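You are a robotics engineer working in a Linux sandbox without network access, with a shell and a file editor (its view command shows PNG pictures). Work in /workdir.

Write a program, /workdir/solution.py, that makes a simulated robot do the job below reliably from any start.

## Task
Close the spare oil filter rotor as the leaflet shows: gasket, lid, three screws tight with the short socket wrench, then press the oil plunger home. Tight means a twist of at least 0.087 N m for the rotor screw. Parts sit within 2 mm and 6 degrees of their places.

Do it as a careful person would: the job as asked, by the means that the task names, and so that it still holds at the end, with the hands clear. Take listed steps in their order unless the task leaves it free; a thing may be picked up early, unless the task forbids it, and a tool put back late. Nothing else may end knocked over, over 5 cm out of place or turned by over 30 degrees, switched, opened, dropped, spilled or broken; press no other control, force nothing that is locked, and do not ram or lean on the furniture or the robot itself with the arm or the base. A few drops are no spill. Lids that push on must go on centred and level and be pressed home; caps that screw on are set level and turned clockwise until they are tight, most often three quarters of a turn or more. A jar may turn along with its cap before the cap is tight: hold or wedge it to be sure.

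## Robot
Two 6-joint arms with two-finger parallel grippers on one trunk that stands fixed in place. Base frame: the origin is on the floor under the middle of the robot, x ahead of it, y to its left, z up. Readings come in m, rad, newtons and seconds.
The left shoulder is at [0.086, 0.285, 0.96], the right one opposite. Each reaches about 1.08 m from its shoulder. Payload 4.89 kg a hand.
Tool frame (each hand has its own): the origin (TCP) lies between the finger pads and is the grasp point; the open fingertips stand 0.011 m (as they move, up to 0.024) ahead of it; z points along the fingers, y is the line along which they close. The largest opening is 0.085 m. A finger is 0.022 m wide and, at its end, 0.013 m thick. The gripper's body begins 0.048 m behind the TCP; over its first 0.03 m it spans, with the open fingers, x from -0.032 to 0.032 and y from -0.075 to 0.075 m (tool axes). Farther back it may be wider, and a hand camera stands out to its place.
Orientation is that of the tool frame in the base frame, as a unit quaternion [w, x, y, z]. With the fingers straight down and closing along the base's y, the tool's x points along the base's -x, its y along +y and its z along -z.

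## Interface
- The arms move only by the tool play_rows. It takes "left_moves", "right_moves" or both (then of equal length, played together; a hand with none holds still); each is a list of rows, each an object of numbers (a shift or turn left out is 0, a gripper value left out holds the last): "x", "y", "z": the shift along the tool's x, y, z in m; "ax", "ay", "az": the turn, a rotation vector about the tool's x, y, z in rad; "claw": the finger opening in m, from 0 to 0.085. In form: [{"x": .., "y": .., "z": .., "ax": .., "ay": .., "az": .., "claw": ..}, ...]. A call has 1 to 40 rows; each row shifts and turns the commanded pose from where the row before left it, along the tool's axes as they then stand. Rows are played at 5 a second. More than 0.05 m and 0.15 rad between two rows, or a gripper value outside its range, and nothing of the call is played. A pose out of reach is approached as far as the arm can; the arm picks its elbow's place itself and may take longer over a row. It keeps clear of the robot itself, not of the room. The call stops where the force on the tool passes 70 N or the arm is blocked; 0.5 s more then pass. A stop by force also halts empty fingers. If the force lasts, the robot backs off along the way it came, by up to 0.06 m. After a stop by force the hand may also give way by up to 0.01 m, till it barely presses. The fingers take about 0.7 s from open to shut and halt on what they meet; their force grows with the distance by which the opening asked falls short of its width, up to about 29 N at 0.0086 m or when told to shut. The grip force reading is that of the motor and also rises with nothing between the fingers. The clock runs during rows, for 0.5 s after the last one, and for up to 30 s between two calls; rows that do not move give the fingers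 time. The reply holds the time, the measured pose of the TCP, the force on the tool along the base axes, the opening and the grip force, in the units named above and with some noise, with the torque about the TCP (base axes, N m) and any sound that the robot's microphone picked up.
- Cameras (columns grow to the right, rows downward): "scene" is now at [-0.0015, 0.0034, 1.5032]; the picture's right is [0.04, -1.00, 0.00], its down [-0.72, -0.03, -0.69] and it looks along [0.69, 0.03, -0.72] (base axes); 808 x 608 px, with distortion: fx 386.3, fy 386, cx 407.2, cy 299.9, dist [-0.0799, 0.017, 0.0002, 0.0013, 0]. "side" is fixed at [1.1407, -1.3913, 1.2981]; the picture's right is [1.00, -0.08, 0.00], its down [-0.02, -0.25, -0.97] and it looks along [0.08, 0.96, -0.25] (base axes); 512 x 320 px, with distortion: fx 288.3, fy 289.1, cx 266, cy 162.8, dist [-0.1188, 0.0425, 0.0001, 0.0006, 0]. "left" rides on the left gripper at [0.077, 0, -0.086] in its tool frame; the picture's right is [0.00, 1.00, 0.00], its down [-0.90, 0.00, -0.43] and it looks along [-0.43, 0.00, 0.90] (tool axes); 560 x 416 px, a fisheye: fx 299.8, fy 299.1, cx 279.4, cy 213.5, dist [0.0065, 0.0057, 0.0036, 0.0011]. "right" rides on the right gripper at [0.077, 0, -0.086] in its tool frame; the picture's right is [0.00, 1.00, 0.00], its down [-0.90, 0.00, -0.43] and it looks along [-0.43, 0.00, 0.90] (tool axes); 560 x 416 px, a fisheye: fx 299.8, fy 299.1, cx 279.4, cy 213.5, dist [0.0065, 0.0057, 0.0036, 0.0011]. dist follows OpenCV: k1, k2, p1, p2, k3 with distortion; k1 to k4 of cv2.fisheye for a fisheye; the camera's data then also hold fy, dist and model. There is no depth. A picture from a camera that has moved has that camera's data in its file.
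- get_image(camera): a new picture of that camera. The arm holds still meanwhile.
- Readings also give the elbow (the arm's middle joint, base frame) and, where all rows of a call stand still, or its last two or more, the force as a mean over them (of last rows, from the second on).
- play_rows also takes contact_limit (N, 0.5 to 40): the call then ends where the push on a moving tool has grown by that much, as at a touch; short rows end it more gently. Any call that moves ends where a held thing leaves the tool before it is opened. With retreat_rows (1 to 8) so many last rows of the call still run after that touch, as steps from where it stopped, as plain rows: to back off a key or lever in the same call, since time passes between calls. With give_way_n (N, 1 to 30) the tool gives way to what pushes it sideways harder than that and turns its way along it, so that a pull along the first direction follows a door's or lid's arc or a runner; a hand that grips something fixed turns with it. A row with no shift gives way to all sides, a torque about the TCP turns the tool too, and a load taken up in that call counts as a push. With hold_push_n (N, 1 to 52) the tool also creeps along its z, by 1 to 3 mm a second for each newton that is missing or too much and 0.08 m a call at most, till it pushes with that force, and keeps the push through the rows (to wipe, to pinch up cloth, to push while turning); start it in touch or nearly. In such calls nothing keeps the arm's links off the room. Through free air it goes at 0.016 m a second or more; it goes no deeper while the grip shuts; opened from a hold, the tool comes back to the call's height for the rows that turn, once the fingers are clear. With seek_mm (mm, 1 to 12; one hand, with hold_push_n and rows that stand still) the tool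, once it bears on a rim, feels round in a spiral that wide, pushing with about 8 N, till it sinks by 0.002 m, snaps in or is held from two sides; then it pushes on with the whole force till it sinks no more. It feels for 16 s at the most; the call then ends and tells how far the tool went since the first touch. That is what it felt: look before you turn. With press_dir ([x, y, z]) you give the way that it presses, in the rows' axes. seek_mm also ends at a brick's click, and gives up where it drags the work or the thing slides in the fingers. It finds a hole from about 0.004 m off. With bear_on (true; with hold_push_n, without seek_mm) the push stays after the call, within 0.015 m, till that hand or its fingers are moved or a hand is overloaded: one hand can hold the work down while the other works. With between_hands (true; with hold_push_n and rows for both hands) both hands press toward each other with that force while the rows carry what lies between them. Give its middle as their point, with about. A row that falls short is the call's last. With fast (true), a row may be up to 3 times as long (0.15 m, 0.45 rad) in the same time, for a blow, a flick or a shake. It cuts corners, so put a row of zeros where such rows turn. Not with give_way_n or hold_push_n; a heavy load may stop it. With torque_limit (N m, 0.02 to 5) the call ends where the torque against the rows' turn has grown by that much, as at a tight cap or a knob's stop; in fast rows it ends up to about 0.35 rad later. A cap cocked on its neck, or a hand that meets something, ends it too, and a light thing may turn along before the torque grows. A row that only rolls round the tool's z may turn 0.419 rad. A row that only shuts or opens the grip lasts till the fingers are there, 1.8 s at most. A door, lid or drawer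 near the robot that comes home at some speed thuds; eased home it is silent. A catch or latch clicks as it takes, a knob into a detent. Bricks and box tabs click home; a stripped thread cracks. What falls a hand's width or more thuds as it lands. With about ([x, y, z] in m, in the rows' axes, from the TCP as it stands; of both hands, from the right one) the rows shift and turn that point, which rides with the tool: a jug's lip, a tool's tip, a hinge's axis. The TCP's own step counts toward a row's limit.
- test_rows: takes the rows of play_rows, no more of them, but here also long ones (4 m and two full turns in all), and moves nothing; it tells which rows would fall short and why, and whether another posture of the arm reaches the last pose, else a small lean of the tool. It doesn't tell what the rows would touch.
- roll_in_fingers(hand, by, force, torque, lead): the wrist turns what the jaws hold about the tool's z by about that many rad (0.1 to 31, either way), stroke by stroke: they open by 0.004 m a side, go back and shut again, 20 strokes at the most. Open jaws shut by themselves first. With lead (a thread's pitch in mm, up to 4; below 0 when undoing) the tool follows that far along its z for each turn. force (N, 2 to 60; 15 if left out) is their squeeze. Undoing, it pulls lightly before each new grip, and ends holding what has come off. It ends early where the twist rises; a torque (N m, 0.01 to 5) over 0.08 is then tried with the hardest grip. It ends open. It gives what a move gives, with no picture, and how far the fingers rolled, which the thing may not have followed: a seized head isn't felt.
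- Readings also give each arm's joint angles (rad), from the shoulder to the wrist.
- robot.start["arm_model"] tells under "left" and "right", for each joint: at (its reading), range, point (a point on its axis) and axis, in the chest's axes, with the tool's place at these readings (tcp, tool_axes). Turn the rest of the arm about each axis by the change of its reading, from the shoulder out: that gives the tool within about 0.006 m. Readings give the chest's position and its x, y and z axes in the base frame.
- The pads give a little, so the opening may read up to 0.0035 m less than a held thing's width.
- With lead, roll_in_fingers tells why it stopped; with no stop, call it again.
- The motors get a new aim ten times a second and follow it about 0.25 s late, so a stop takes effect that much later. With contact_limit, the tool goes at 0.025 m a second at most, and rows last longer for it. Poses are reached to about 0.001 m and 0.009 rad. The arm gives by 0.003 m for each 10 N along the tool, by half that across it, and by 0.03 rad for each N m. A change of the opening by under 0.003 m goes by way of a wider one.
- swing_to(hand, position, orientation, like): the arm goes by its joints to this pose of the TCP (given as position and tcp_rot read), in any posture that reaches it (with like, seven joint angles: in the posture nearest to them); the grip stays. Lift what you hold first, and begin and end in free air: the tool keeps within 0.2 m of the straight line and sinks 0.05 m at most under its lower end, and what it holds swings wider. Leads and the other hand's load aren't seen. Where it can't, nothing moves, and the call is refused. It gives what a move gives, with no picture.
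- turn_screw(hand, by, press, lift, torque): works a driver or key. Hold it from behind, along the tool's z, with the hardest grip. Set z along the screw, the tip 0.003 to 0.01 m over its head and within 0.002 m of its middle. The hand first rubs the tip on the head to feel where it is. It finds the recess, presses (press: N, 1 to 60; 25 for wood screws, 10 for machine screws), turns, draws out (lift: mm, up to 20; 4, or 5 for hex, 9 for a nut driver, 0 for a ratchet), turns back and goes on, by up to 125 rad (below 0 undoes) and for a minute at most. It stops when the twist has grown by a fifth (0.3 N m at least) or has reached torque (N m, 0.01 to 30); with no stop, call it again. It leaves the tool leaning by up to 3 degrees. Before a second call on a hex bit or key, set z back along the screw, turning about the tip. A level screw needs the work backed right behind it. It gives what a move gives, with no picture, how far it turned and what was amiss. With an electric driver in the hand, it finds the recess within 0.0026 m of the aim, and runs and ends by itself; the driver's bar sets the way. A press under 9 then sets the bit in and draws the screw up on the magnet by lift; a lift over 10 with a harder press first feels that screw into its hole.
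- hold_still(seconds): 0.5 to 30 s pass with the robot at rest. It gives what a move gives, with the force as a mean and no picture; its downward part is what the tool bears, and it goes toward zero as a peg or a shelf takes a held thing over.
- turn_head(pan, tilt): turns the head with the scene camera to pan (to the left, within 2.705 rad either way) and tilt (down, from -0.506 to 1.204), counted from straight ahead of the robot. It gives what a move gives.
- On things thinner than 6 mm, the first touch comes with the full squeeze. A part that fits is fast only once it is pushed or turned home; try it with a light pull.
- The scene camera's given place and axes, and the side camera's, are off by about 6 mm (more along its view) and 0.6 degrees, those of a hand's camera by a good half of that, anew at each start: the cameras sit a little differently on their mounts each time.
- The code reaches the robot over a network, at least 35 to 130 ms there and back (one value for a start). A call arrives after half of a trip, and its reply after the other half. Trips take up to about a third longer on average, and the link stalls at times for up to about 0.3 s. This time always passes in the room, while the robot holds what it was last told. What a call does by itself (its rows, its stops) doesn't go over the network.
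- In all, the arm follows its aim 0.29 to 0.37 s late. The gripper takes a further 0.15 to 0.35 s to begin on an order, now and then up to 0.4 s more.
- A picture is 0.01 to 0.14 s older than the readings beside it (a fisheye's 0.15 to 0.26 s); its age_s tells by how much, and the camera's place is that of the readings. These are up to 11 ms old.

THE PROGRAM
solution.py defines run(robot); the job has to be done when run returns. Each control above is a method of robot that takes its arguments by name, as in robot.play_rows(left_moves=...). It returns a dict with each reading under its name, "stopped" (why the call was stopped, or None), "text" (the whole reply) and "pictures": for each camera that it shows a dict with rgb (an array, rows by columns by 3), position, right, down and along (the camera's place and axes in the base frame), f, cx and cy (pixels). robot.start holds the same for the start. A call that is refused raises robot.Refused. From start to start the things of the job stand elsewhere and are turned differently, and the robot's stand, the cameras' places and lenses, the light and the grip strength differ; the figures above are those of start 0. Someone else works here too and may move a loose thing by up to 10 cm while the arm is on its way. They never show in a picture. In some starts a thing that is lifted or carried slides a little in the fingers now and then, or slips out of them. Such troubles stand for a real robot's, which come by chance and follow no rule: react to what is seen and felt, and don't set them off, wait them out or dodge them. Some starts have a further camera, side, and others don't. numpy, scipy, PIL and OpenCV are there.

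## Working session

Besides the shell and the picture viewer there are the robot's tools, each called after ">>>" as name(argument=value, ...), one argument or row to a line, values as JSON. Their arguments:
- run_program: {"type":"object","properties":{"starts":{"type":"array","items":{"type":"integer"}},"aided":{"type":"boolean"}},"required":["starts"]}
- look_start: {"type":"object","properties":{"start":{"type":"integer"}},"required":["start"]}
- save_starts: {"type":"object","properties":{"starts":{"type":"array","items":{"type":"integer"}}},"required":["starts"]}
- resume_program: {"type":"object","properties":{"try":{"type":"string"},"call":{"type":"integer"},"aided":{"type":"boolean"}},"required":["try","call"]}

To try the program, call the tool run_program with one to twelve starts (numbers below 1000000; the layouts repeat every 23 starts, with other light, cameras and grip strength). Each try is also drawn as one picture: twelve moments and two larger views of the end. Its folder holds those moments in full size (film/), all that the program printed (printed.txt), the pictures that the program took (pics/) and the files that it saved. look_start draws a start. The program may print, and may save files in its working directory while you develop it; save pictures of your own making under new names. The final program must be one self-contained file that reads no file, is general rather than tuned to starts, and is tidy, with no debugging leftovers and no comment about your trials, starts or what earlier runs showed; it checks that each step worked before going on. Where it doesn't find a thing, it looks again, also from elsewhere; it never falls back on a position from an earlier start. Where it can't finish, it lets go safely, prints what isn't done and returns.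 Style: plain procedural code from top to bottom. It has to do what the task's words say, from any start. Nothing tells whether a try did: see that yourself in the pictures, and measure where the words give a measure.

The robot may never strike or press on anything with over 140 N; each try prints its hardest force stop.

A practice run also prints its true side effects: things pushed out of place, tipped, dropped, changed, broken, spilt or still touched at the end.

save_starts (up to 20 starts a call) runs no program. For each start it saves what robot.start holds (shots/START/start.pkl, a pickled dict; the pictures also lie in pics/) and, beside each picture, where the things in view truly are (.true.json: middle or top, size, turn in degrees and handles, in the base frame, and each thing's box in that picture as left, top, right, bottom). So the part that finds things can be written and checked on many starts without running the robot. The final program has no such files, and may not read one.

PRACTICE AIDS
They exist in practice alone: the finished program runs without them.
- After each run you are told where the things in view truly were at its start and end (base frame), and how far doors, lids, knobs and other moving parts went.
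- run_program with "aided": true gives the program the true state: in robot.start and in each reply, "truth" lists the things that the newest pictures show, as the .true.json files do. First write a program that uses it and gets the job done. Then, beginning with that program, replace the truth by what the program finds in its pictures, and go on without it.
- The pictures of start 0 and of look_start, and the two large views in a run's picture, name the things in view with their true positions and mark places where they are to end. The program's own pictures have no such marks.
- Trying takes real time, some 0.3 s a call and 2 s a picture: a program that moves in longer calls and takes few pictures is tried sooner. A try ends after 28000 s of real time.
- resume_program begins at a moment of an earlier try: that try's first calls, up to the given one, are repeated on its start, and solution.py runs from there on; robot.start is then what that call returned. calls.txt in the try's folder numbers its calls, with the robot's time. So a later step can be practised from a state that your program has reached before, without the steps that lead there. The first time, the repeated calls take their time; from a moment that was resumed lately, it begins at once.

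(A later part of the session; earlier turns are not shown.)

```bash
cd /workdir; cat src/c_match.py src/d_find.py
```

```text
# ---------------------------------------------------------------- finding a part's pose

FACE = 0.792  # height of the rotor's sealing face
BOLT_CIRCLE = 0.028
THIRDS = np.arange(3) * 2 * np.pi / 3
LIGHT, RED, BLUE = np.eye(3)
LUMA = LIGHT + 0.3 * RED + 0.1 * BLUE


def rod(radius, low, high=None, middle=(0.0, 0.0), ink=255):
    """Rim points of a cylinder along a part's z; with no ink it is a hole."""
    rim = radius * heading(np.linspace(0, 2 * np.pi, 48, endpoint=False)) + [*middle[:2], 0.0]
    return np.r_[rim + UP * low, rim + UP * (low if high is None else high)], ink


def bolt_holes(radius, z, ink=255):
    return [rod(radius, z, middle=BOLT_CIRCLE * heading(angle), ink=ink) for angle in THIRDS]


def bar(radius, length, z):
    """Rim points of a cylinder along a part's x."""
    return rod(radius, -length / 2, length / 2)[0][:, ::-1] + UP * z, 255


SCREW_HEAD = [rod(0.005, 0.0087, 0.0102), rod(0.0042, 0.0102, 0.0155)]
SCREW_SHANK = [rod(0.0024, 0.0002, 0.0087)]
SCREW_TOP = [rod(0.004, 0.0157, ink=0)]
GASKET = [rod(0.037, 0.0, 0.0015), rod(0.0207, 0.0008, ink=0)]
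PLUNGER = [rod(0.0045, 0.0, 0.01), rod(0.0073, 0.01, 0.022)]
WRENCH = [rod(0.0068, 0.0, 0.02), rod(0.004, 0.02, 0.116), bar(0.004, 0.1, 0.121), rod(0.0055, 0.115, 0.126)]

# A look is a list of layers: the tint in which a shape stands out (None: either way) and the shape.
LOOKS = {
    "hole": [(-LUMA, [rod(0.0024, 0.0)])],
    "rotor": [(-LUMA, bolt_holes(0.0024, 0.0)), (None, [rod(0.0204, 0.0)])],
    "gasket": [(None, GASKET), (None, bolt_holes(0.0035, 0.001)),
               (-RED, GASKET), (RED, bolt_holes(0.0035, 0.001))],
    "lid": [(-LUMA, bolt_holes(0.00275, 0.0082)), (None, [rod(0.0367, 0.006, 0.008)]),
            (-BLUE, [rod(0.0367, 0.005, 0.008)])],
    "screw": [(2 * RED - LIGHT, SCREW_HEAD), (-LUMA, SCREW_HEAD + SCREW_TOP),
              (None, SCREW_HEAD + SCREW_SHANK + SCREW_TOP)],
    "screw outline": [(2 * RED - LIGHT, SCREW_HEAD + SCREW_SHANK), (None, SCREW_HEAD + SCREW_SHANK)],
    "plunger": [(LUMA, [rod(0.0072, 0.0215)]), (-LUMA, [rod(0.0025, 0.022)]), (None, PLUNGER)],
    "plunger outline": [(None, PLUNGER)],
    "wrench": [(None, WRENCH[2:]), (LUMA, WRENCH[2:]), (None, [rod(0.004, 0.05, 0.116)]),
               (None, [rod(0.0051, 0.1253)])],
    "wrench hub": [(None, [rod(0.0051, 0.1253)])],
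}


def slopes(image, blur):
    """The gradient of a picture as complex numbers."""
    smooth = cv2.GaussianBlur(image, (0, 0), blur)
    gradient = np.dstack([cv2.Sobel(smooth, -1, 0, 1), cv2.Sobel(smooth, -1, 1, 0)]) / 8
    gradient[np.isnan(gradient)] = 0.0
    return gradient.view(np.complex64)[..., 0]


def either_way(edge):
    """Doubles the angles of a gradient, so that light on dark equals dark on light."""
    return edge ** 2 / (np.abs(edge) + 1e-12)


def match(views, layers, poses, span, grain, plane=np.eye(3)):
    """Fits a part's outlines to the edges in these views.

    Each pose (origin, axes) is tried at all shifts in the plane up to span, in steps of grain.
    Returns the best origin and axes and how well they fit, from 0 to about 1.
    """
    centre = np.mean([origin + axes @ layers[0][1][0][0].mean(0) for origin, axes in poses], 0)
    scores, slack = 0.0, int(span / grain) + 1
    for view in views:
        eye = (camera(view)[0] - centre) @ plane

        def shadow(points):
            rays = (points - centre) @ plane - eye
            return (eye - rays * eye[2] / rays[:, 2:])[:, :2] / grain

        drawings = [[[(shadow(origin + points @ axes.T), ink) for points, ink in shape]
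                     for _, shape in layers] for origin, axes in poses]
        corners = np.vstack([rim for drawing in drawings for shape in drawing for rim, _ in shape])
        low, high = np.floor(corners.min(0)) - 5, np.ceil(corners.max(0)) + 5
        patch = lattice(*(np.arange(a - slack, b + slack) * grain for a, b in zip(low, high)), [0.0])
        tint = np.dstack(tints(colours(view, centre + patch[:, :, 0] @ plane.T))).astype(np.float32)
        pixel = np.linalg.norm(eye) / view["f"] / grain
        size, fields = [fft.next_fast_len(length) for length in tint.shape[:2]], []
        for weights, _ in layers:
            edge = float(pixel) * slopes(tint @ np.float32(LUMA if weights is None else weights), 0.5 * pixel)
            edge /= np.abs(edge) ** 0.7 * 0.3 ** 0.3 + 0.015
            fields.append(fft.fft2(either_way(edge) if weights is None else edge, size))
        tried = []
        for drawing in drawings:
            total = 0.0
            for (weights, _), shape, field in zip(layers, drawing, fields):
                canvas = np.zeros((high - low).astype(int), np.uint8)
                for rim, ink in shape:
                    outline = cv2.convexHull(np.rint(16 * (rim - low)[:, ::-1]).astype(np.int32))
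                    cv2.fillConvexPoly(canvas, outline, ink, cv2.LINE_AA, 4)
                edge = slopes(canvas.astype(np.float32), 1.0)
                edge *= 1 / (np.abs(edge).sum() + 1e-6)
                total += field * fft.fft2(either_way(edge) if weights is None else edge, size).conj()
            tried.append(fft.ifft2(total).real[:2 * slack + 1, :2 * slack + 1])
        scores += np.array(tried) / (len(views) * len(layers))
    best, *peak = np.unravel_index(scores.argmax(), scores.shape)
    crest = np.maximum(scores[best] - 0.97 * scores.max(), 0.0) + 1e-12
    crest *= gap(lattice(*map(np.arange, crest.shape)), peak) < 4
    shift = (np.array(ndimage.center_of_mass(crest)) - slack) * grain
    return poses[best][0] + plane @ [*shift, 0.0], poses[best][1], float(scores.max())


def spun(origin, axes, half_range, step):
    """The same pose turned about the upright by several angles."""
    return [(origin, turn(UP * angle) @ axes) for angle in np.arange(-half_range, half_range + 1e-9, step)]


def polish(views, layers, origin, axes, steps, grain):
    """Improves a pose by trying these steps, each a lift and a turn, either way."""
    for _ in range(8):
        poses = [(origin, axes)] + [(origin + sign * lift * UP, turn(sign * np.array(twist)) @ axes)
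                                    for lift, twist in steps for sign in (1, -1)]
        origin, axes, score = match(views, layers, poses, 8 * grain, grain)
        if axes is poses[0][1]:
            break
    return origin, axes, score


def fit_disc(views, kind, place, span, axes=np.eye(3), half_range=np.pi / 3):
    """Pose of a level part with three bolt holes."""
    origin, axes, _ = match(views, LOOKS[kind], spun(place, axes, half_range, 0.07), span, 0.0006)
    origin, axes, _ = match(views, LOOKS[kind], spun(origin, axes, 0.06, 0.015), 0.0015, 0.0003)
    return match(views, LOOKS[kind], spun(origin, axes, 0.012, 0.004), 0.001, 0.0002)


def holes_of(origin, axes):
    return origin + BOLT_CIRCLE * heading(THIRDS) @ axes.T


def calibrate(close_views, far_views, place):
    """Finds the rotor's pose and the errors of both cameras' mounts from the bolt holes."""
    def adopt(values):
        state["mount"] = dict(zip(HANDS, values[:12].reshape(2, 6)))
        return at_height(values[12:14], FACE), turn(UP * values[14])

    def misses(values):
        holes = holes_of(*adopt(values))
        errors = [project(view, holes[index]) - seen for view, index, seen in sightings]
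        return np.concatenate(errors + [values[:12] * 20])

    rough = [match([view], LOOKS["rotor"], spun(place, np.eye(3), np.pi / 3, 0.07), 0.014, 0.0006)
             for view in close_views]
    angle = np.angle(sum(score * np.exp(3j * bearing(axes[:, 0])) for _, axes, score in rough)) / 3
    values = np.r_[np.zeros(12), place[:2], angle]
    expected = [holes_of(origin, turn(UP * angle)) for origin, _, _ in rough]
    for span in (0.002, 0.003, 0.0012):
        sightings = []
        for view, holes in zip(close_views + far_views, expected):
            for index, hole in enumerate(holes):
                found, _, score = match([view], LOOKS["hole"], [(hole, np.eye(3))], span, 0.0001)
                if score > 0.45:
                    sightings.append((view, index, project(view, found)))
        fit = least_squares(misses, values, x_scale=0.001, loss="cauchy", f_scale=0.4)
        values = fit.x
        expected = [holes_of(*adopt(values))] * len(close_views + far_views)
    note("calibrate", len(sightings), np.sqrt(np.mean(fit.fun[:-12] ** 2)), quiet=True)  #D
    if len(sightings) < 15 or np.median(np.abs(fit.fun)) > 0.5:
        raise Snag("the rotor's holes were not seen clearly")
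    return adopt(values)


# ---------------------------------------------------------------- the bench from above

CELL = 0.002
BENCH = lattice(np.arange(0.55, 1.06, CELL), np.arange(-0.62, 0.56, CELL), [0.0])[:, :, 0]

# What gives a thing away from afar: its height, its tint, and the bands in and around it.
HINTS = {
    "rotor": (0.748, lambda light, red, blue: red < -0.15, (0.04, 0.054), (0.08, 0.09)),
    "gasket": (0.75, lambda light, red, blue: red < -0.15, (0.023, 0.035), (0.04, 0.046)),
    "lid": (0.748, lambda light, red, blue: blue < -0.3 - red, (0.0, 0.034), (0.04, 0.046)),
    "screw": (0.749, lambda light, red, blue: 2 * red - light, (0.0, 0.005), (0.006, 0.01)),
    "plunger": (0.761, lambda light, red, blue: light + blue, (0.002, 0.007), (0.008, 0.012)),
    "wrench": (0.785, lambda light, red, blue: red > 0.2, (0.0, 0.02), (0.05, 0.06)),
}


def from_above(views, z):
    """The tints that each view shows at this height over each cell of the bench."""
    return tints(np.array([colours(view, BENCH + UP * z) for view in views]))


def band_mean(images, valid, band):
    """The mean of each picture over a ring round each cell, and how much of that ring was seen."""
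    reach = np.arange(-int(band[1] / CELL), int(band[1] / CELL) + 1) * CELL
    radius = np.linalg.norm(lattice(reach, reach), axis=-1)
    ring = np.float32((radius >= band[0]) & (radius <= band[1]))[None]
    total, cover = (signal.fftconvolve(np.float32(np.where(valid, part, 0.0)), ring / ring.sum(), "same", (1, 2))
                    for part in (images, 1.0))
    return total / np.maximum(cover, 0.3), cover


def candidates(kind, views, allowed, count):
    """The places in the allowed cells that look most like this kind of thing."""
    z, tint, inner, outer = HINTS[kind]
    light, red, blue = from_above(views, z)
    (inside, cover), (around, cover_around) = (
        band_mean(tint(light, red, blue), np.isfinite(light), band) for band in (inner, outer))
    seen = (cover > 0.6) & (cover_around > 0.3)
    score, votes = (seen * np.tanh(2 * (inside - around))).sum(0), seen.sum(0) + 0.5
    score = np.where(allowed, score / votes, 0.0)
    peaks = (score == ndimage.maximum_filter(score, 7)) & (score > 0.05)
    return BENCH[peaks][np.argsort(-score[peaks])[:count]]


def leaflet_heights(views):
    """Heights of the standing leaflets, from the long bright edge at their foot."""
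    light, red, _ = from_above(views, TABLE + 0.002)
    behind, before = np.roll(light, -2, 1), np.roll(light, 2, 1)
    rising = (behind - before > 0.15) & (behind > 0.12) & (np.abs(np.roll(red, -2, 1)) < 0.16)
    edge = rising.sum(0) >= np.clip(np.isfinite(light).sum(0) / 2, 1, 2)
    feet = np.zeros_like(edge)
    for slant in range(-10, 11):
        line = cv2.line(np.zeros((21, 71), np.float32), (0, 10 - slant), (70, 10 + slant), 1 / 71)
        feet |= cv2.filter2D(np.float32(edge), -1, line, borderType=cv2.BORDER_CONSTANT) > 0.6
    feet &= BENCH[..., 0] > 0.75
    depth = np.cumsum(np.maximum.accumulate(ndimage.maximum_filter(feet, (1, 21)), 0), 0) * CELL
    return TABLE + np.minimum(2.1 * ndimage.grey_closing(depth, (1, 45)), 0.28)


def fixture_heights(views):
    """Heights of the wooden, dark and blue things, carved from their outlines in all views."""
    heights, standing = np.full(BENCH.shape[:2], TABLE), True
    for z in np.arange(TABLE + 0.003, 0.87, 0.006):
        light, red, blue = from_above(views, z)
        solid = (red - blue > 0.3) | (blue > 0.15) | (light < -0.9) | (light > 0.3) & (blue < -0.1)
        seen = np.isfinite(light).sum(0)
        standing = standing & ndimage.binary_closing(solid.sum(0) > 0.75 * seen, np.ones((3, 3)))
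        heights[standing] = z + 0.003
    return ndimage.grey_opening(heights, 4)


def rectangle_round(cells):
    """The cells of the smallest rectangle round these cells, and its corners."""
    corners = cv2.boxPoints(cv2.minAreaRect(np.argwhere(cells)[:, ::-1].astype(np.float32)))
    return cv2.fillConvexPoly(np.zeros(cells.shape), np.rint(corners).astype(np.int32), 1.0), corners


def rotor_heights(views):
    """Heights of the rotor, of the green plate under it and of that plate's bolts."""
    light, red, _ = from_above(views, 0.748)
    distance = gap(BENCH, state["rotor"][0])
    green = ((red < -0.15).sum(0) > 0.5 * np.isfinite(light).sum(0)) & (distance < 0.082)
    plate, corners = rectangle_round(green | (distance < 0.05))
    for corner in corners.mean(0) + 0.8 * (corners - corners.mean(0)):
        cv2.circle(plate, np.rint(corner).astype(int), 3, 1.5, -1)
    return np.where(distance < 0.04, FACE + 0.0015, TABLE + 0.008 * plate)


def stand_heights(views, gasket):
    """Heights of the pale wooden stand that the gasket lies on."""
    light, red, blue = from_above(views, gasket["origin"][2])
    distance = gap(BENCH, gasket["origin"])
    pale = ((light > 0.15) & (red > 0.0) & (blue < -0.1)).sum(0) > 0.6 * np.isfinite(light).sum(0)
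    stand = pale & (distance < 0.058) | (distance < 0.02)
    return TABLE + (gasket["origin"][2] - TABLE) * rectangle_round(stand)[0]


def height_under(points):
    cells = np.rint((points - BENCH[0, 0])[..., :2] / CELL).astype(int)
    cells = np.clip(cells, 0, np.array(BENCH.shape[:2]) - 1)
    return state["heights"][cells[..., 0], cells[..., 1]]


def free_spot(hands):
    """The place near the rotor, in easy reach of these hands, with the most bare bench round it."""
    offset = BENCH - state["rotor"][0]
    bare = (state["heights"] == TABLE) & (np.abs(offset[..., :2] + 0.01) < [0.12, 0.22]).all(-1)
    for part in state["parts"]:
        bare &= gap(BENCH, middle(part)) > 0.012
    room = ndimage.distance_transform_edt(bare) * CELL
    for hand in hands:
        room *= gap(BENCH, state["arms"][hand]["point"][0]) < 0.77 + 0.03 * len(hands)
    return at_height(BENCH.reshape(-1, 3)[room.argmax()], TABLE)


def in_sight(eye, point):
    ray = point + np.linspace(0.006, 0.15, 40)[:, None] * unit(eye - point)
    return (ray[:, 2] > height_under(ray) - 0.004).all()


def best_views(views, point, count):
    """The nearest views that show this point."""
    useful = [view for view in views if in_sight(camera(view)[0], point)
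              and np.isfinite(colours(view, point + 0.006 * heading(THIRDS)[None])).all()]
    return sorted(useful, key=lambda view: np.linalg.norm(camera(view)[0] - point))[:count]


# ---------------------------------------------------------------- the loose parts

# The true solids, and the tilts in degrees at which each kind may come to rest.
SOLIDS = {
    "gasket": [rod(0.037, 0.0, 0.0015)],
    "lid": [rod(0.0197, 0.0, 0.005), rod(0.0367, 0.005, 0.008), rod(0.018, 0.008, 0.011),
            rod(0.0102, 0.011, 0.0235)],
    "screw": [rod(0.0025, 0.0, 0.0085), rod(0.0052, 0.0085, 0.0102), rod(0.0042, 0.0102, 0.0157)],
    "plunger": PLUNGER,
    "wrench": WRENCH,
}
TILTS = {"gasket": (0,), "lid": (0,), "screw": (0, 70, 101), "plunger": (0, 30, 90), "wrench": (0,)}
LEAST_FIT = {"gasket": 0.25, "lid": 0.25, "screw": 0.38, "plunger": 0.36, "wrench": 0.15}


def resting(kind, place, level, tilt, direction):
    """The pose of a part that rests on this level with its middle over this place."""
    axes = turn(UP * direction) @ turn([0.0, np.radians(tilt), 0.0])
    points = np.vstack([rim for rim, _ in SOLIDS[kind]]) @ axes.T
    return at_height(place - (points.min(0) + points.max(0)) / 2, level - points[:, 2].min()), axes


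def middle(part):
    points = np.vstack([rim for rim, _ in SOLIDS[part["kind"]]]) @ part["axes"].T
    return part["origin"] + (points.min(0) + points.max(0)) / 2


def surface(part):
    """Points all over a part."""
    points = []
    for rim, _ in SOLIDS[part["kind"]]:
        low, high = rim[:48:2], rim[48::2]
        shares = np.linspace(0, 1, int(np.linalg.norm(high[0] - low[0]) / 0.004) + 2)
        points += [low + share * (high - low) for share in shares]
        points += [high + share * (high.mean(0) - high) for share in (0.15, 0.3, 0.45, 0.7)]
    return part["origin"] + np.vstack(points) @ part["axes"].T


def lying(part):
    return part["axes"][2, 2] < 0.5


def levels_at(place):
    """The heights on which a small part may rest at this place."""
    ground = height_under(place + 0.005 * heading(np.arange(8) * np.pi / 4))
    return [TABLE] + [level for level in (0.748, 0.762) if ground.max() > level - 0.003]


def locate(kind, views, place, tilts):
    """The part of this kind near this place, in the pose that fits the views best."""
    if kind == "wrench":
        poses = spun(at_height(place, TABLE + 0.004), turn(UP * np.pi / 2), np.pi / 2, 0.13)
        origin, axes, _ = match(views, LOOKS[kind], poses, 0.022, 0.0012)
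        fits = [match(views, LOOKS[kind], spun(origin, axes, 0.09, 0.03), 0.004, 0.0005)]
    elif kind in ("gasket", "lid"):
        levels = (TABLE, TABLE + 0.012) if kind == "gasket" else (TABLE,)
        fits = [fit_disc(views, kind, at_height(place, level), 0.012) for level in levels]
    else:
        fits = []
        for tilt in tilts:
            ways = np.arange(16 if tilt % 180 else 1) * np.pi / 8
            poses = [resting(kind, place, level, tilt, way) for level in levels_at(place) for way in ways]
            origin, axes, score = match(views, look_of(kind, poses[0][1]), poses, 0.005, 0.0004)
            fits.append((origin, axes, score - (0.04 if tilt else 0.0)))
    origin, axes, score = max(fits, key=lambda fit: fit[2])
    return dict(kind=kind, origin=origin, axes=axes, fit=score, views=views)


def look_of(kind, axes):
    return LOOKS[kind + " outline" if axes[2, 2] < 0.5 else kind]


def believable(part):
    """Whether a part fits its pictures well, and on ground where it can be."""
    if part["kind"] not in ("screw", "plunger"):
        return part["fit"] > LEAST_FIT[part["kind"]]
    centre = middle(part)
    ring = centre + 0.011 * heading(np.arange(12) * np.pi / 6)[None]
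    light, red, blue = np.nanmedian(tints(np.vstack([colours(view, ring) for view in part["views"]])), (1, 2))
    return (part["fit"] > LEAST_FIT[part["kind"]] and light > -0.8 and red - blue < 0.35
            and not (height_under(centre) > TABLE + 0.01 and part["origin"][2] < TABLE + 0.02))


def find(kind, views, count, tilts=(0,), region=True):
    """Up to this many parts of a kind that are not known yet, the clearest first."""
    small = kind in ("screw", "plunger")
    allowed = (gap(BENCH, state["rotor"][0]) > 0.042) & region
    if small:
        allowed &= state["heights"] < TABLE + 0.01
    for part in state["parts"]:
        allowed &= gap(BENCH, middle(part)) > (0.039 if part["kind"] in ("gasket", "lid") else 0.009)
    found = []
    for place in candidates(kind, views, allowed, 30 if small else 3):
        close = best_views(views, place + UP * (0.865 if kind == "wrench" else 0.755), 4)
        if len(close) >= 2:
            part = locate(kind, close, place, tilts)
            note("candidate", kind, part["origin"], part["axes"][2, 2], part["fit"], believable(part), quiet=True)  #D
            if believable(part):
                found.append(part)
                if not small:
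                    break
    distinct = []
    for part in sorted(found, key=lambda part: -part["fit"]):
        if all(gap(middle(part), middle(other)) > 0.008 for other in distinct + state["parts"]):
            distinct.append(part)
    return distinct[:count]


def survey():
    """Pictures of the whole bench from both hands."""
    views = []
    for hand in HANDS:
        withdraw(hand)
    for x, left_y, right_y, yaw in ((0.7, 0.1, -0.36, 0.0), (0.7, 0.32, -0.13, 0.0),
                                    (0.83, 0.3, -0.1, 1.57), (0.83, 0.1, -0.3, 1.57)):
        move_both({hand: (np.array([x, y, 0.935]), attitude(SIDE[hand] * yaw))
                   for hand, y in zip(HANDS, (left_y, right_y))}, claw=0.0)
        views += [look(hand) for hand in HANDS]
    return views


def views_around(place):
    """Pictures of a place from three sides, taken from above everything."""
    hand = min(HANDS, key=lambda hand: gap(place, state["arms"][hand]["point"][0]))
    views = []
    for yaw in (1.4, 0.0, -1.4):
        axes = attitude(arm_heading(hand, place) + yaw)
        travel(hand, *drawn_in(hand, at_height(place - 0.035 * axes[:, 0], 0.935), axes), claw=0.0)
        views.append(look(hand))
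    return views


def views_of_rotor(hand, place):
    """Close pictures of the rotor from five sides."""
    views, outward = [], bearing(place - state["arms"][hand]["point"][0])
    travel(hand, *drawn_in(hand, at_height(place + [-0.04, 0.04 * SIDE[hand], 0.0], 0.935), DOWN), claw=0.0)
    for yaw, pitch, roll, ahead in ((0.0, 0.5, 0.0, (0.03, 0.0, 0.1)), (1.2, 0.0, 0.0, (0.035, 0.0, 0.05)),
                                    (0.0, 0.0, 0.35, (0.04, 0.0, 0.06)), (-1.2, 0.0, 0.0, (0.035, 0.0, 0.05)),
                                    (0.0, -0.15, 0.0, (0.05, 0.02, 0.08))):
        axes = attitude(yaw + outward / 2, pitch, roll * SIDE[hand])
        move(hand, *drawn_in(hand, place - axes @ ahead, axes))
        views.append(look(hand))
    return views


def find_wrench(views):
    """The wrench stands too high to show well in a survey, so each likely block gets a closer look."""
    for place in candidates("wrench", views, True, 3):
        found = find("wrench", views_around(place), 1, region=gap(BENCH, place) < 0.04)
        if found:
            return found
    return []


def search(kind, near=None):
    """Looks for a part that is not known, first round a likely place and then everywhere."""
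    found = []
    if near is not None:
        found = find(kind, views_around(near), 1, TILTS[kind], gap(BENCH, near) < 0.14)
    for _ in range(2):
        if not found:
            views = survey()
            found = find_wrench(views) if kind == "wrench" else find(kind, views, 1, TILTS[kind])
    if not found:
        raise Snag(f"no {kind} was found")
    note("search", kind, found[0]["origin"], found[0]["axes"][:, 2], found[0]["fit"])  #D
    state["parts"] += found
    return found[0]


def study_bench():
    """Finds the rotor, the fixtures and the loose parts."""
    views = survey()
    places = candidates("rotor", views, BENCH[..., 0] < 0.86, 1)
    if not len(places):
        raise Snag("the rotor was not found")
    place = at_height(places[0], FACE)
    close = [view for hand in HANDS for view in views_of_rotor(hand, place)]
    state["heights"] = np.full(BENCH.shape[:2], TABLE)
    state["rotor"] = calibrate(close, best_views(views, place, 4), place)
    state["parts"] = []
    for kind in ("gasket", "lid"):
        state["parts"] += find(kind, views + close, 1)
    state["parts"] += find_wrench(views)
    fixtures = fixture_heights(views + close[::5])
    fixtures[gap(BENCH, state["rotor"][0]) < 0.06] = TABLE
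    for part in state["parts"]:
        if part["kind"] == "lid":
            fixtures[gap(BENCH, part["origin"]) < 0.044] = TABLE
        if part["kind"] == "gasket":
            near = gap(BENCH, part["origin"]) < 0.058
            fixtures[near] = stand_heights(views, part)[near]
    state["heights"] = np.maximum.reduce([leaflet_heights(views), fixtures, rotor_heights(views)])
    state["parts"] += find("plunger", views + close, 1, (0, 30))
    state["parts"] += find("screw", views + close, 3)
```

```bash
cd /workdir; cat src/e_plan.py src/f_steps.py
```

```text
# ---------------------------------------------------------------- planning a grip

# A hold is the tool's place and axes in the axes of a part. A seat is a pose that a part may be given.
# Grips from above: the opening before, the part's width, the fingertips' height over the part's foot,
# how far a ledge under the fingertips reaches, and the pitches and shifts on the pad that may be used.
GRIPS = {
    "gasket": (0.085, 0.074, -0.0034, 0.0, (0.0,), (0.0,)),
    "lid": (0.036, 0.0204, 0.0128, 0.011, (0.0, 0.25, -0.25), (0.0,)),
    "screw": (0.02, 0.008, 0.0107, 0.0035, (0.0, 0.25, -0.25, 0.5, -0.5), (0.0, 0.005, -0.005)),
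    "plunger": (0.026, 0.0146, 0.014, 0.005, (0.0, 0.25, -0.25, 0.5, -0.5), (0.0, 0.004, -0.004)),
    "wrench": (0.03, 0.0088, 0.057, 0.0, (0.0,), (0.0,)),
}
# Grips on the stem of a lying part: the opening before, the stem's width, the place of the pads' edge
# along the axis, and how far the ledge next to that edge reaches.
STEM_GRIPS = {
    "screw": (0.016, 0.005, 0.0073, 0.0046),
    "plunger": (0.02, 0.009, 0.0088, 0.0058),
    "wrench": (0.026, 0.008, 0.07, 0.0),
}


def grip_of(part):
    return (STEM_GRIPS if lying(part) else GRIPS)[part["kind"]]


def tool_at(origin, axes, hold):
    return origin + axes @ hold[0], axes @ hold[1]


def lever_of(hold):
    """The part's origin in tool axes."""
    return -hold[0] @ hold[1]


def standoff(kind, hold):
    """How far back from a hold the fingertips are well clear of the part."""
    points = np.vstack([rim for rim, _ in SOLIDS[kind]])
    return 0.043 - ((points - hold[0]) @ hold[1][:, 2]).min()


def hold_from_above(kind, yaw, pitch=0.0, shift=0.0):
    _, width, height, ledge, _, _ = GRIPS[kind]
    frame = attitude(yaw, pitch)
    return UP * (height + ledge * abs(np.tan(pitch))) - frame @ [shift, 0.0, fingertips(width)], frame


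def stem_holds(part):
    """Ways to hold a lying part that leave its head free for the other hand."""
    _, width, edge, ledge = STEM_GRIPS[part["kind"]]
    origin, axes = part["origin"], part["axes"]
    way, rise = unit(at_height(axes[:, 2], 0.0)), axes[2, 2]
    corner = origin + edge * axes[:, 2] - ledge * abs(rise) * way
    corner[2] = max(corner[2] - 0.004, surface(part)[:, 2].min() + 0.001)
    for side in (1, -1) if rise < 0.2 else (1,):
        frame = attitude(bearing(side * way))
        position = corner - 0.011 * way + fingertips(width) * UP
        yield 0.0, ((position - origin) @ axes, axes.T @ frame)


def holds_for(part):
    """Ways to hold a part, each with what speaks against it."""
    kind = part["kind"]
    if lying(part):
        yield from stem_holds(part)
        return
    lift = UP * max(TABLE - part["origin"][2] - GRIPS[kind][2], 0.0)
    for yaw in np.arange(0, 2 * np.pi, np.pi if kind == "wrench" else np.pi / 12):
        holes_hidden = abs(wrap(yaw, THIRDS[1])) if kind == "lid" else 0.0
        for pitch in GRIPS[kind][4]:
            for shift in GRIPS[kind][5]:
                position, frame = hold_from_above(kind, yaw, pitch, shift)
                yield 0.012 * abs(pitch) + 0.4 * abs(shift) + 0.004 * holes_hidden, (position + lift, frame)


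def obstacles(place, without):
    """Points on all that stands near this place, save one part."""
    heights, distance = state["heights"], gap(BENCH, place)
    tops = BENCH + UP * heights[..., None]
    wide = (BENCH + UP * ndimage.maximum_filter(heights, 3)[..., None])[::3, ::3]
    points = [tops[(distance < 0.06) & (heights > TABLE)],
              wide[(np.abs(distance[::3, ::3] - 0.14) < 0.08) & (wide[..., 2] > TABLE)]]
    beside = ndimage.minimum_filter(heights, 3)
    for z in np.arange(TABLE + 0.006, 0.84, 0.006):
        points.append(BENCH[(distance < 0.06) & (heights > z) & (beside < z)] + UP * z)
    points += [surface(part) for part in state["parts"] if part is not without
               and gap(part["origin"], place) < 0.22]
    return np.vstack(points + [place - UP])


def clearance(points, position, axes, widths):
    """How near the hand comes to any of the points on its way along the fingers to this pose."""
    local = np.float32((points - position) @ axes)
    local[:, 1] = np.abs(local[:, 1])
    boxes = np.float32(np.vstack([hand_boxes(widths[0]), hand_boxes(widths[1])[:1]]))
    boxes[:, 0, 2] = -1.0
    outside = np.maximum(boxes[:, None, 0] - local, local - boxes[:, None, 1])
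    return float((np.linalg.norm(np.maximum(outside, 0), axis=-1) + np.minimum(outside.max(-1), 0)).min())


def wrist_turn(hand, position, axes):
    return abs(split(hand, position, axes)[0] - arm_heading(hand, position))


def best_seat(hand, part, hold, seats):
    """A seat that this hand reaches with room to spare; the groups of seats are tried in order."""
    for group in seats:
        points, options = obstacles(group[0][0], part), []
        for seat in group:
            tool = tool_at(*seat, hold)
            room = clearance(points, *tool, GRIPS[part["kind"]][:2])
            if room > 0.0:
                options.append((min(room, 0.012) - 0.0005 * wrist_turn(hand, *tool), seat, tool))
        for _, seat, (position, axes) in sorted(options, key=lambda option: -option[0]):
            if reachable(hand, position + 0.02 * UP, axes):
                return seat
    return None


def plan_grip(part, seats, tried=()):
    """The hand and the hold that leave the most room and let the part reach a seat."""
    points, options = obstacles(middle(part), part), []
    for cost, hold in holds_for(part):
        position, axes = tool_at(part["origin"], part["axes"], hold)
        room = clearance(points, position, axes, grip_of(part)[:2])
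        cost += 0.006 * sum(abs(axes[:, 1] @ closing) > 0.92 for closing in tried)
        for hand in HANDS:
            stretch = gap(position, state["arms"][hand]["point"][0])
            awkward = 0.0004 * wrist_turn(hand, position, axes) + 0.003 * stretch
            if room > -0.002 and axes[2, 2] < -0.8 and stretch < 1.1:
                options.append((min(room, 0.012) - cost - awkward, hand, hold, room))
    for merit, hand, hold, room in sorted(options, key=lambda option: -option[0]):
        last_grip = (OTHER[hand], hold_from_above(part["kind"], 0.0)) if lying(part) else (hand, hold)
        if (reachable(hand, *tool_at(part["origin"], part["axes"], hold))
                and (not seats or best_seat(last_grip[0], part, last_grip[1], seats))):
            note("plan", part["kind"], hand, "room", round(room * 1e3, 1), "tool", *tool_at(part["origin"], part["axes"], hold)[1].T[[0, 2]].round(2), quiet=True)  #D
            return merit, hand, hold
    return -np.inf, None, None


def seats_on_rotor(place, z, count):
    return [(at_height(place, z), turn(UP * 2 * np.pi * k / count) @ state["rotor"][1]) for k in range(count)]


# ---------------------------------------------------------------- picking up

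def forget(part):
    state["parts"] = [other for other in state["parts"] if other is not part]
    state["last seen"][part["kind"]] = middle(part)


def fitted(kind):
    return [part for part in state["parts"] if part["kind"] == kind and part.get("fitted")]


def loose(kind):
    """The known parts of a kind that are not fitted yet; looks for one if there is none."""
    parts = [part for part in state["parts"] if part["kind"] == kind and not part.get("fitted")]
    return parts or [search(kind, state["last seen"].get(kind))]


def still_there(part, view):
    """Checks a part's place in a close picture and makes it more exact."""
    kind, origin, axes = part["kind"], part["origin"], part["axes"]
    layers = LOOKS["wrench hub"] if kind == "wrench" and not lying(part) else look_of(kind, axes)
    seen, _, fit = match([view], layers, [(origin, axes)], 0.005, 0.0003)
    note("still_there", kind, (seen - origin)[:2] * 1e3, round(fit, 2), quiet=True)  #D
    if fit < 0.75 * LEAST_FIT[kind] or gap(seen, origin) > 0.0025:
        return False
    spin = 0.04 if lying(part) else 0.0 if kind in STEM_GRIPS else 0.005
    steps = [(0.0, spin * UP)] if spin else []
    part["origin"], part["axes"], _ = polish([view] + part["views"][:2], layers, origin, axes, steps, 0.0003)
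    return True


def pose_in(hand):
    """The pose of the part that a hand holds."""
    (position, frame), hold = pose(hand), state["held"][hand]["hold"]
    return position + frame @ lever_of(hold), frame @ hold[1].T


def note_pose(hand, origin, axes):
    position, frame = pose(hand)
    state["held"][hand]["hold"] = (position - origin) @ axes, axes.T @ frame


def holding(hand):
    return hand in state["held"] and opening(hand) > state["held"][hand]["grip"][1] - 0.003


def grasp(hand, part, hold, grip):
    """Closes in on a part along the fingers and shuts them; returns whether they hold it."""
    wide, width = grip[:2]
    position, axes = tool_at(part["origin"], part["axes"], hold)
    move(hand, position - (standoff(part["kind"], hold) - 0.006) * axes[:, 2], axes)
    if feel(hand, position - 0.001 * axes[:, 2] - pose(hand)[0], 0.002, 4.0):
        note("blocked", part["kind"], (pose(hand)[0] - position) * 1e3)  #D
        return False
    settle(hand, position, axes, tolerance=(0.0006, 0.0008, 0.0003))
    play(hand, [{"claw": width - 0.005 if part["kind"] == "gasket" else 0.0}])
    note("shut", part["kind"], round(opening(hand) * 1e3, 1), (pose(hand)[0] - position) @ axes * 1e3)  #D
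    if not -0.003 < opening(hand) - width < 0.0018:
        play(hand, [{"claw": wide}])
        return False
    shift = (pose(hand)[0] - position) @ axes * [1, 0, 1]
    state["held"][hand] = dict(kind=part["kind"], hold=(hold[0] + hold[1] @ shift, hold[1]), grip=grip)
    return True


def let_go(hand):
    """Opens the fingers; returns the part, which is taken to stay where it is."""
    origin, axes = pose_in(hand)
    held = state["held"].pop(hand)
    state["last seen"][held["kind"]] = origin
    play(hand, [{"claw": held["grip"][0]}])
    return dict(kind=held["kind"], origin=origin, axes=axes)


def pick_up(kind, seats):
    """Takes a part of this kind so that it can go to one of the seats; returns the hand."""
    tried = []
    for _ in range(8):
        for hand in state["held"]:
            return hand if state["held"][hand]["grip"] is GRIPS[kind] else hand_over(hand)
        plans = [(*plan_grip(part, seats, tried), part) for part in loose(kind)]
        _, hand, hold, part = max(plans, key=lambda plan: plan[0])
        if hand is None:
            raise Snag(f"the {kind} is out of reach")
        position, axes = tool_at(part["origin"], part["axes"], hold)
        travel(hand, position - standoff(kind, hold) * axes[:, 2], axes, claw=grip_of(part)[0])
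        seen = still_there(part, look(hand))
        check(part, "before")  #D
        forget(part)
        if seen and grasp(hand, part, hold, grip_of(part)):
            if kind == "wrench" and not lying(part):
                state["block"] = part["origin"], part["axes"]
            withdraw(hand)
        else:
            tried += [axes[:, 1]] * seen
            search(kind, middle(part))
    raise Snag(f"the {kind} could not be picked up")


def inspect(hand):
    """The other hand's camera measures how a part really sits in the fingers."""
    observer, held = OTHER[hand], state["held"][hand]
    frame, plane = tilted(hand, 0.0), tilted(observer, SIDE[observer] * np.pi / 2)
    spot = at_height(free_spot(HANDS), 0.92)
    centre = middle(dict(held, origin=np.zeros(3), axes=np.eye(3)))
    position = spot - frame @ ((centre - held["hold"][0]) @ held["hold"][1])
    travel(hand, position - 0.08 * frame[:, 2], frame)
    move(observer, spot - plane @ [0.055, 0.0, 0.05 + centre[2]], plane, claw=0.0)
    backdrop = look(observer)
    move(hand, position, frame)
    view = silhouette(look(observer), backdrop)
    blank_out(view, hand)
    origin, axes = pose_in(hand)
    pivot = pose(hand)[0] + 0.016 * frame[:, 2]
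    for slack, span, grain in ((0.6, 0.01, 0.0005), (0.09, 0.002, 0.0003), (0.018, 0.001, 0.0002)):
        turns = turn(np.linspace(-slack, slack, 15)[:, None] * frame[:, 1])
        poses = [(pivot + each @ (origin - pivot), each @ axes) for each in turns]
        origin, axes, fit = match([view], [(LIGHT, SOLIDS[held["kind"]])], poses, span, grain, plane)
    note("inspect", held["kind"], (origin - pose_in(hand)[0]) @ pose(hand)[1] * 1e3, np.degrees(rotation_vector(axes @ pose_in(hand)[1].T) @ pose(hand)[1])[1], round(fit, 2))  #D
    check(dict(kind=held["kind"], origin=origin, axes=axes), "inspected")  #D
    back_off(observer, 0.08)
    if not holding(hand):
        raise Snag(f"the {held['kind']} has left the fingers")
    if fit > 0.15:
        note_pose(hand, origin, axes)


def hand_over(giver):
    """Stands up a part that was picked up lying: the other hand takes it by its head."""
    taker, kind = OTHER[giver], state["held"][giver]["kind"]
    inspect(giver)
    frame = max((tilted(giver, yaw) for yaw in (np.pi / 2, -np.pi / 2)),
                key=lambda frame: frame[2] @ state["held"][giver]["hold"][1][2])
    move(giver, pose(giver)[0], frame)
    origin, axes = pose_in(giver)
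    hold = max((hold_from_above(kind, yaw) for yaw in (0.0, np.pi)),
               key=lambda hold: axes @ hold[1][:, 0] @ (frame[:, 2] - [0.5, 0.0, 0.0]))
    move(taker, *tool_at(origin + (standoff(kind, hold) + 0.04) * axes[:, 2], axes, hold), claw=GRIPS[kind][0])
    if not grasp(taker, dict(kind=kind, origin=origin, axes=axes), hold, GRIPS[kind]):
        back_off(taker, 0.07)
        raise Snag(f"the {kind} was not passed on")
    let_go(giver)
    back_off(giver, 0.08)
    note("handed over", opening(taker))  #D
    inspect(taker)
    return taker


# ---------------------------------------------------------------- setting down

# For each part's hole: its depth, the height under which the part is surely in it, and the force of a touch.
HOLES = {"lid": (0.004, 0.002, 2.5), "screw": (0.0047, 0.0027, 2.5), "plunger": (0.01, 0.005, 10.0),
         "wrench": (0.036, 0.016, 5.0)}
OFFSETS = lattice(*[np.arange(-0.003, 0.0031, 0.00025)] * 2, [0.0])[:, :, 0]


def carry(hand, seats, height):
    """Brings the held part to this height over the best of the seats; returns that seat."""
    held = state["held"][hand]
    seat = best_seat(hand, held, held["hold"], seats)
    if seat is None:
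        raise Snag(f"the {held['kind']} cannot be brought to its place")
    travel(hand, *tool_at(seat[0] + height * UP, seat[1], held["hold"]))
    if not holding(hand):
        raise Snag(f"the {held['kind']} has left the fingers")
    if held["kind"] in ("gasket", "lid"):
        measure_disc_in(hand)
    return seat


def measure_disc_in(hand):
    """Measures how the gasket or the lid is shifted and turned in the fingers."""
    kind, (origin, axes) = state["held"][hand]["kind"], pose_in(hand)
    found, turned, fit = fit_disc([look(hand)], kind, origin, 0.008, axes, 0.3)
    note("in hand", kind, (found - origin) @ pose(hand)[1] * 1e3, np.degrees(rotation_vector(turned @ axes.T)[2]), round(fit, 3))  #D
    check(dict(kind=kind, origin=found, axes=turned), "in hand")  #D
    if fit > LEAST_FIT[kind]:
        note_pose(hand, found, turned)


def aim(hand, origin, axes):
    """Brings the held part exactly to this pose."""
    hold = state["held"][hand]["hold"]
    settle(hand, *tool_at(origin, axes, hold), lever_of(hold), (0.0005, 0.0005, 0.001))


def lower(hand, height, force=2.5):
    """Lowers the held part till it touches or its foot is at this height; returns the foot's height."""
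    feel(hand, UP * (height - pose_in(hand)[0][2]), 0.001, force)
    return pose_in(hand)[0][2]


def feel_in(hand, seat):
    """Seeks a hole by light touches, each where it is likeliest; returns whether the held part went in."""
    depth, inside, force = HOLES[state["held"][hand]["kind"]]
    height, odds = pose_in(hand)[0][2], np.exp(-(gap(OFFSETS, 0.0) / 0.0013) ** 2)
    for _ in range(7):
        offset = OFFSETS.reshape(-1, 3)[ndimage.gaussian_filter(odds, 2).argmax()]
        aim(hand, at_height(seat[0] + offset, height), seat[1])
        proud = lower(hand, seat[0][2] - 0.002, force) - seat[0][2]
        note("touch", state["held"][hand]["kind"], offset[:2] * 1e3, (pose_in(hand)[0] - seat[0]) * 1e3)  #D
        if proud < inside:
            return True
        if proud > 1.1 * depth + 0.001:
            break
        odds *= 1 - 0.9 * (gap(seat[0] + OFFSETS, pose_in(hand)[0]) < 0.0007)
        height = seat[0][2] + proud + 0.003
    position, axes = pose(hand)
    move(hand, position + 0.02 * UP, axes)
    return False


def insert(hand, seats):
    """Puts the held part into the hole at one of the seats; returns that seat."""
    kind = state["held"][hand]["kind"]
    for _ in range(3):
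        seat = carry(hand, seats, HOLES[kind][0] + 0.018)
        if feel_in(hand, seat):
            return seat
        inspect(hand)
    raise Snag(f"the {kind} did not go into its hole")


def release(hand, seat):
    """Lets go of a part in its seat; returns the part with a picture of it."""
    distance = standoff(state["held"][hand]["kind"], state["held"][hand]["hold"])
    part = dict(let_go(hand), origin=seat[0], axes=seat[1])
    back_off(hand, distance + 0.005)
    return dict(part, views=[look(hand)])


def record(part):
    state["parts"].append(dict(part, fitted=True))
    check(part, "set")  #D


# ---------------------------------------------------------------- gasket and lid

def as_laid(part):
    """The gasket or lid as its pictures show it, and whether that is in line with the rotor."""
    kind, origin, axes = part["kind"], part["origin"], part["axes"]
    found, turned, fit = fit_disc(part["views"], kind, origin, 0.012, axes)
    angle = rotation_vector(axes @ turned.T)[2]
    note("laid", kind, (found - origin)[:2] * 1e3, round(-np.degrees(angle), 2), round(fit, 2))  #D
    check(dict(kind=kind, origin=found, axes=turned), "laid")  #D
    if fit < LEAST_FIT[kind]:
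        raise Snag(f"the {kind} does not lie on the rotor")
    return dict(part, origin=found, axes=turned), gap(found, origin) < 0.0018 and abs(angle) < 0.028


def line_up(hand, gasket):
    """Slides the laid gasket under the fingertips till its holes are in line."""
    for _ in range(5):
        seen, in_line = as_laid(gasket)
        if in_line:
            return record(gasket)
        shift, spin = gasket["origin"] - seen["origin"], rotation_vector(gasket["axes"] @ seen["axes"].T)
        frame = attitude(split(hand, *pose(hand))[0])
        move(hand, seen["origin"] + (fingertips(0.044) + 0.0135) * UP, frame, claw=0.044)
        feel(hand, -0.016 * UP, 0.001, 2.5)
        here = pose(hand)[0]
        path = [(here + share * shift, turn(share * spin) @ frame) for share in np.linspace(0, 1, 9)]
        play(hand, [{}] * 3 + rows_through(path) + [{}], hold_push_n=5)
        back_off(hand)
        gasket["views"] = [look(hand)]
    raise Snag("the gasket does not lie in its place")


def fit_gasket():
    seats = [seats_on_rotor(state["rotor"][0], FACE + 0.0065, 3)]
    hand = pick_up("gasket", seats)
    origin, axes = carry(hand, seats, 0.018)
    aim(hand, origin + 0.01 * UP, axes)
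    aim(hand, at_height(origin, lower(hand, origin[2])), axes)
    line_up(hand, release(hand, (state["rotor"][0], axes)))


def fit_lid():
    seats = [seats_on_rotor(state["rotor"][0], FACE - 0.004, 3)]
    hand = pick_up("lid", seats)
    lid, in_line = as_laid(release(hand, insert(hand, seats)))
    if not in_line:
        state["parts"].append(lid)
        raise Snag("the lid's holes are not in line")
    record(lid)


# ---------------------------------------------------------------- screws and plunger

def empty_holes():
    """The bolt holes without a screw, the farthest first."""
    holes = sorted(holes_of(*state["rotor"]), key=lambda hole: -hole[0])
    return [hole for hole in holes if all(gap(hole, screw["origin"]) > 0.01 for screw in fitted("screw"))]


def note_screw_in(hole, views):
    """Records the screw in this hole, if the views show one."""
    origin, axes, fit = match(views, LOOKS["screw"], [(hole, np.eye(3))], 0.003, 0.0003)
    bare = match(views, LOOKS["hole"], [(hole + 0.0045 * UP, np.eye(3))], 0.002, 0.0003)[2]
    note("in hole?", (origin - hole)[:2] * 1e3, round(fit, 2), round(bare, 2))  #D
    if fit > 0.75 * LEAST_FIT["screw"] and bare < 1.8 * fit and gap(origin, hole) < 0.002:
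        record(dict(kind="screw", origin=hole, axes=axes))


def fit_screws():
    if "screw" in state["last seen"] and not state["held"]:
        views = views_around(state["rotor"][0])
        for hole in empty_holes():
            note_screw_in(hole, views)
    while empty_holes():
        seats = [seats_on_rotor(hole, FACE, 24) for hole in empty_holes()]
        hand = pick_up("screw", seats)
        screw = release(hand, insert(hand, seats))
        note_screw_in(screw["origin"], screw["views"])
        if len(empty_holes()) == len(seats):
            raise Snag("a screw does not stand in its hole")
        note("screw done")  #D


def fit_plunger():
    seats = [seats_on_rotor(state["rotor"][0], FACE + 0.01, 24)]
    hand = pick_up("plunger", seats)
    seat = insert(hand, seats)
    note("plunger down", (pose_in(hand)[0] - seat[0]) * 1e3)  #D
    plunger = release(hand, seat)
    top = seat[0] + 0.022 * UP
    move(hand, top + (fingertips(0.0) + 0.015) * UP, attitude(split(hand, *pose(hand))[0]), claw=0.0)
    touched = feel(hand, -0.019 * UP, 0.002, 4.0)
    if touched:
        play(hand, [{}] * 8, hold_push_n=20)
    proud = pose(hand)[0][2] - fingertips(0.0) - top[2]
    note("plunger pressed", touched, proud * 1e3)  #D
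    back_off(hand)
    snapshot(hand, "plunger set")  #D
    if not touched or abs(proud) > 0.002:
        raise Snag("the plunger is not home")
    record(plunger)
```

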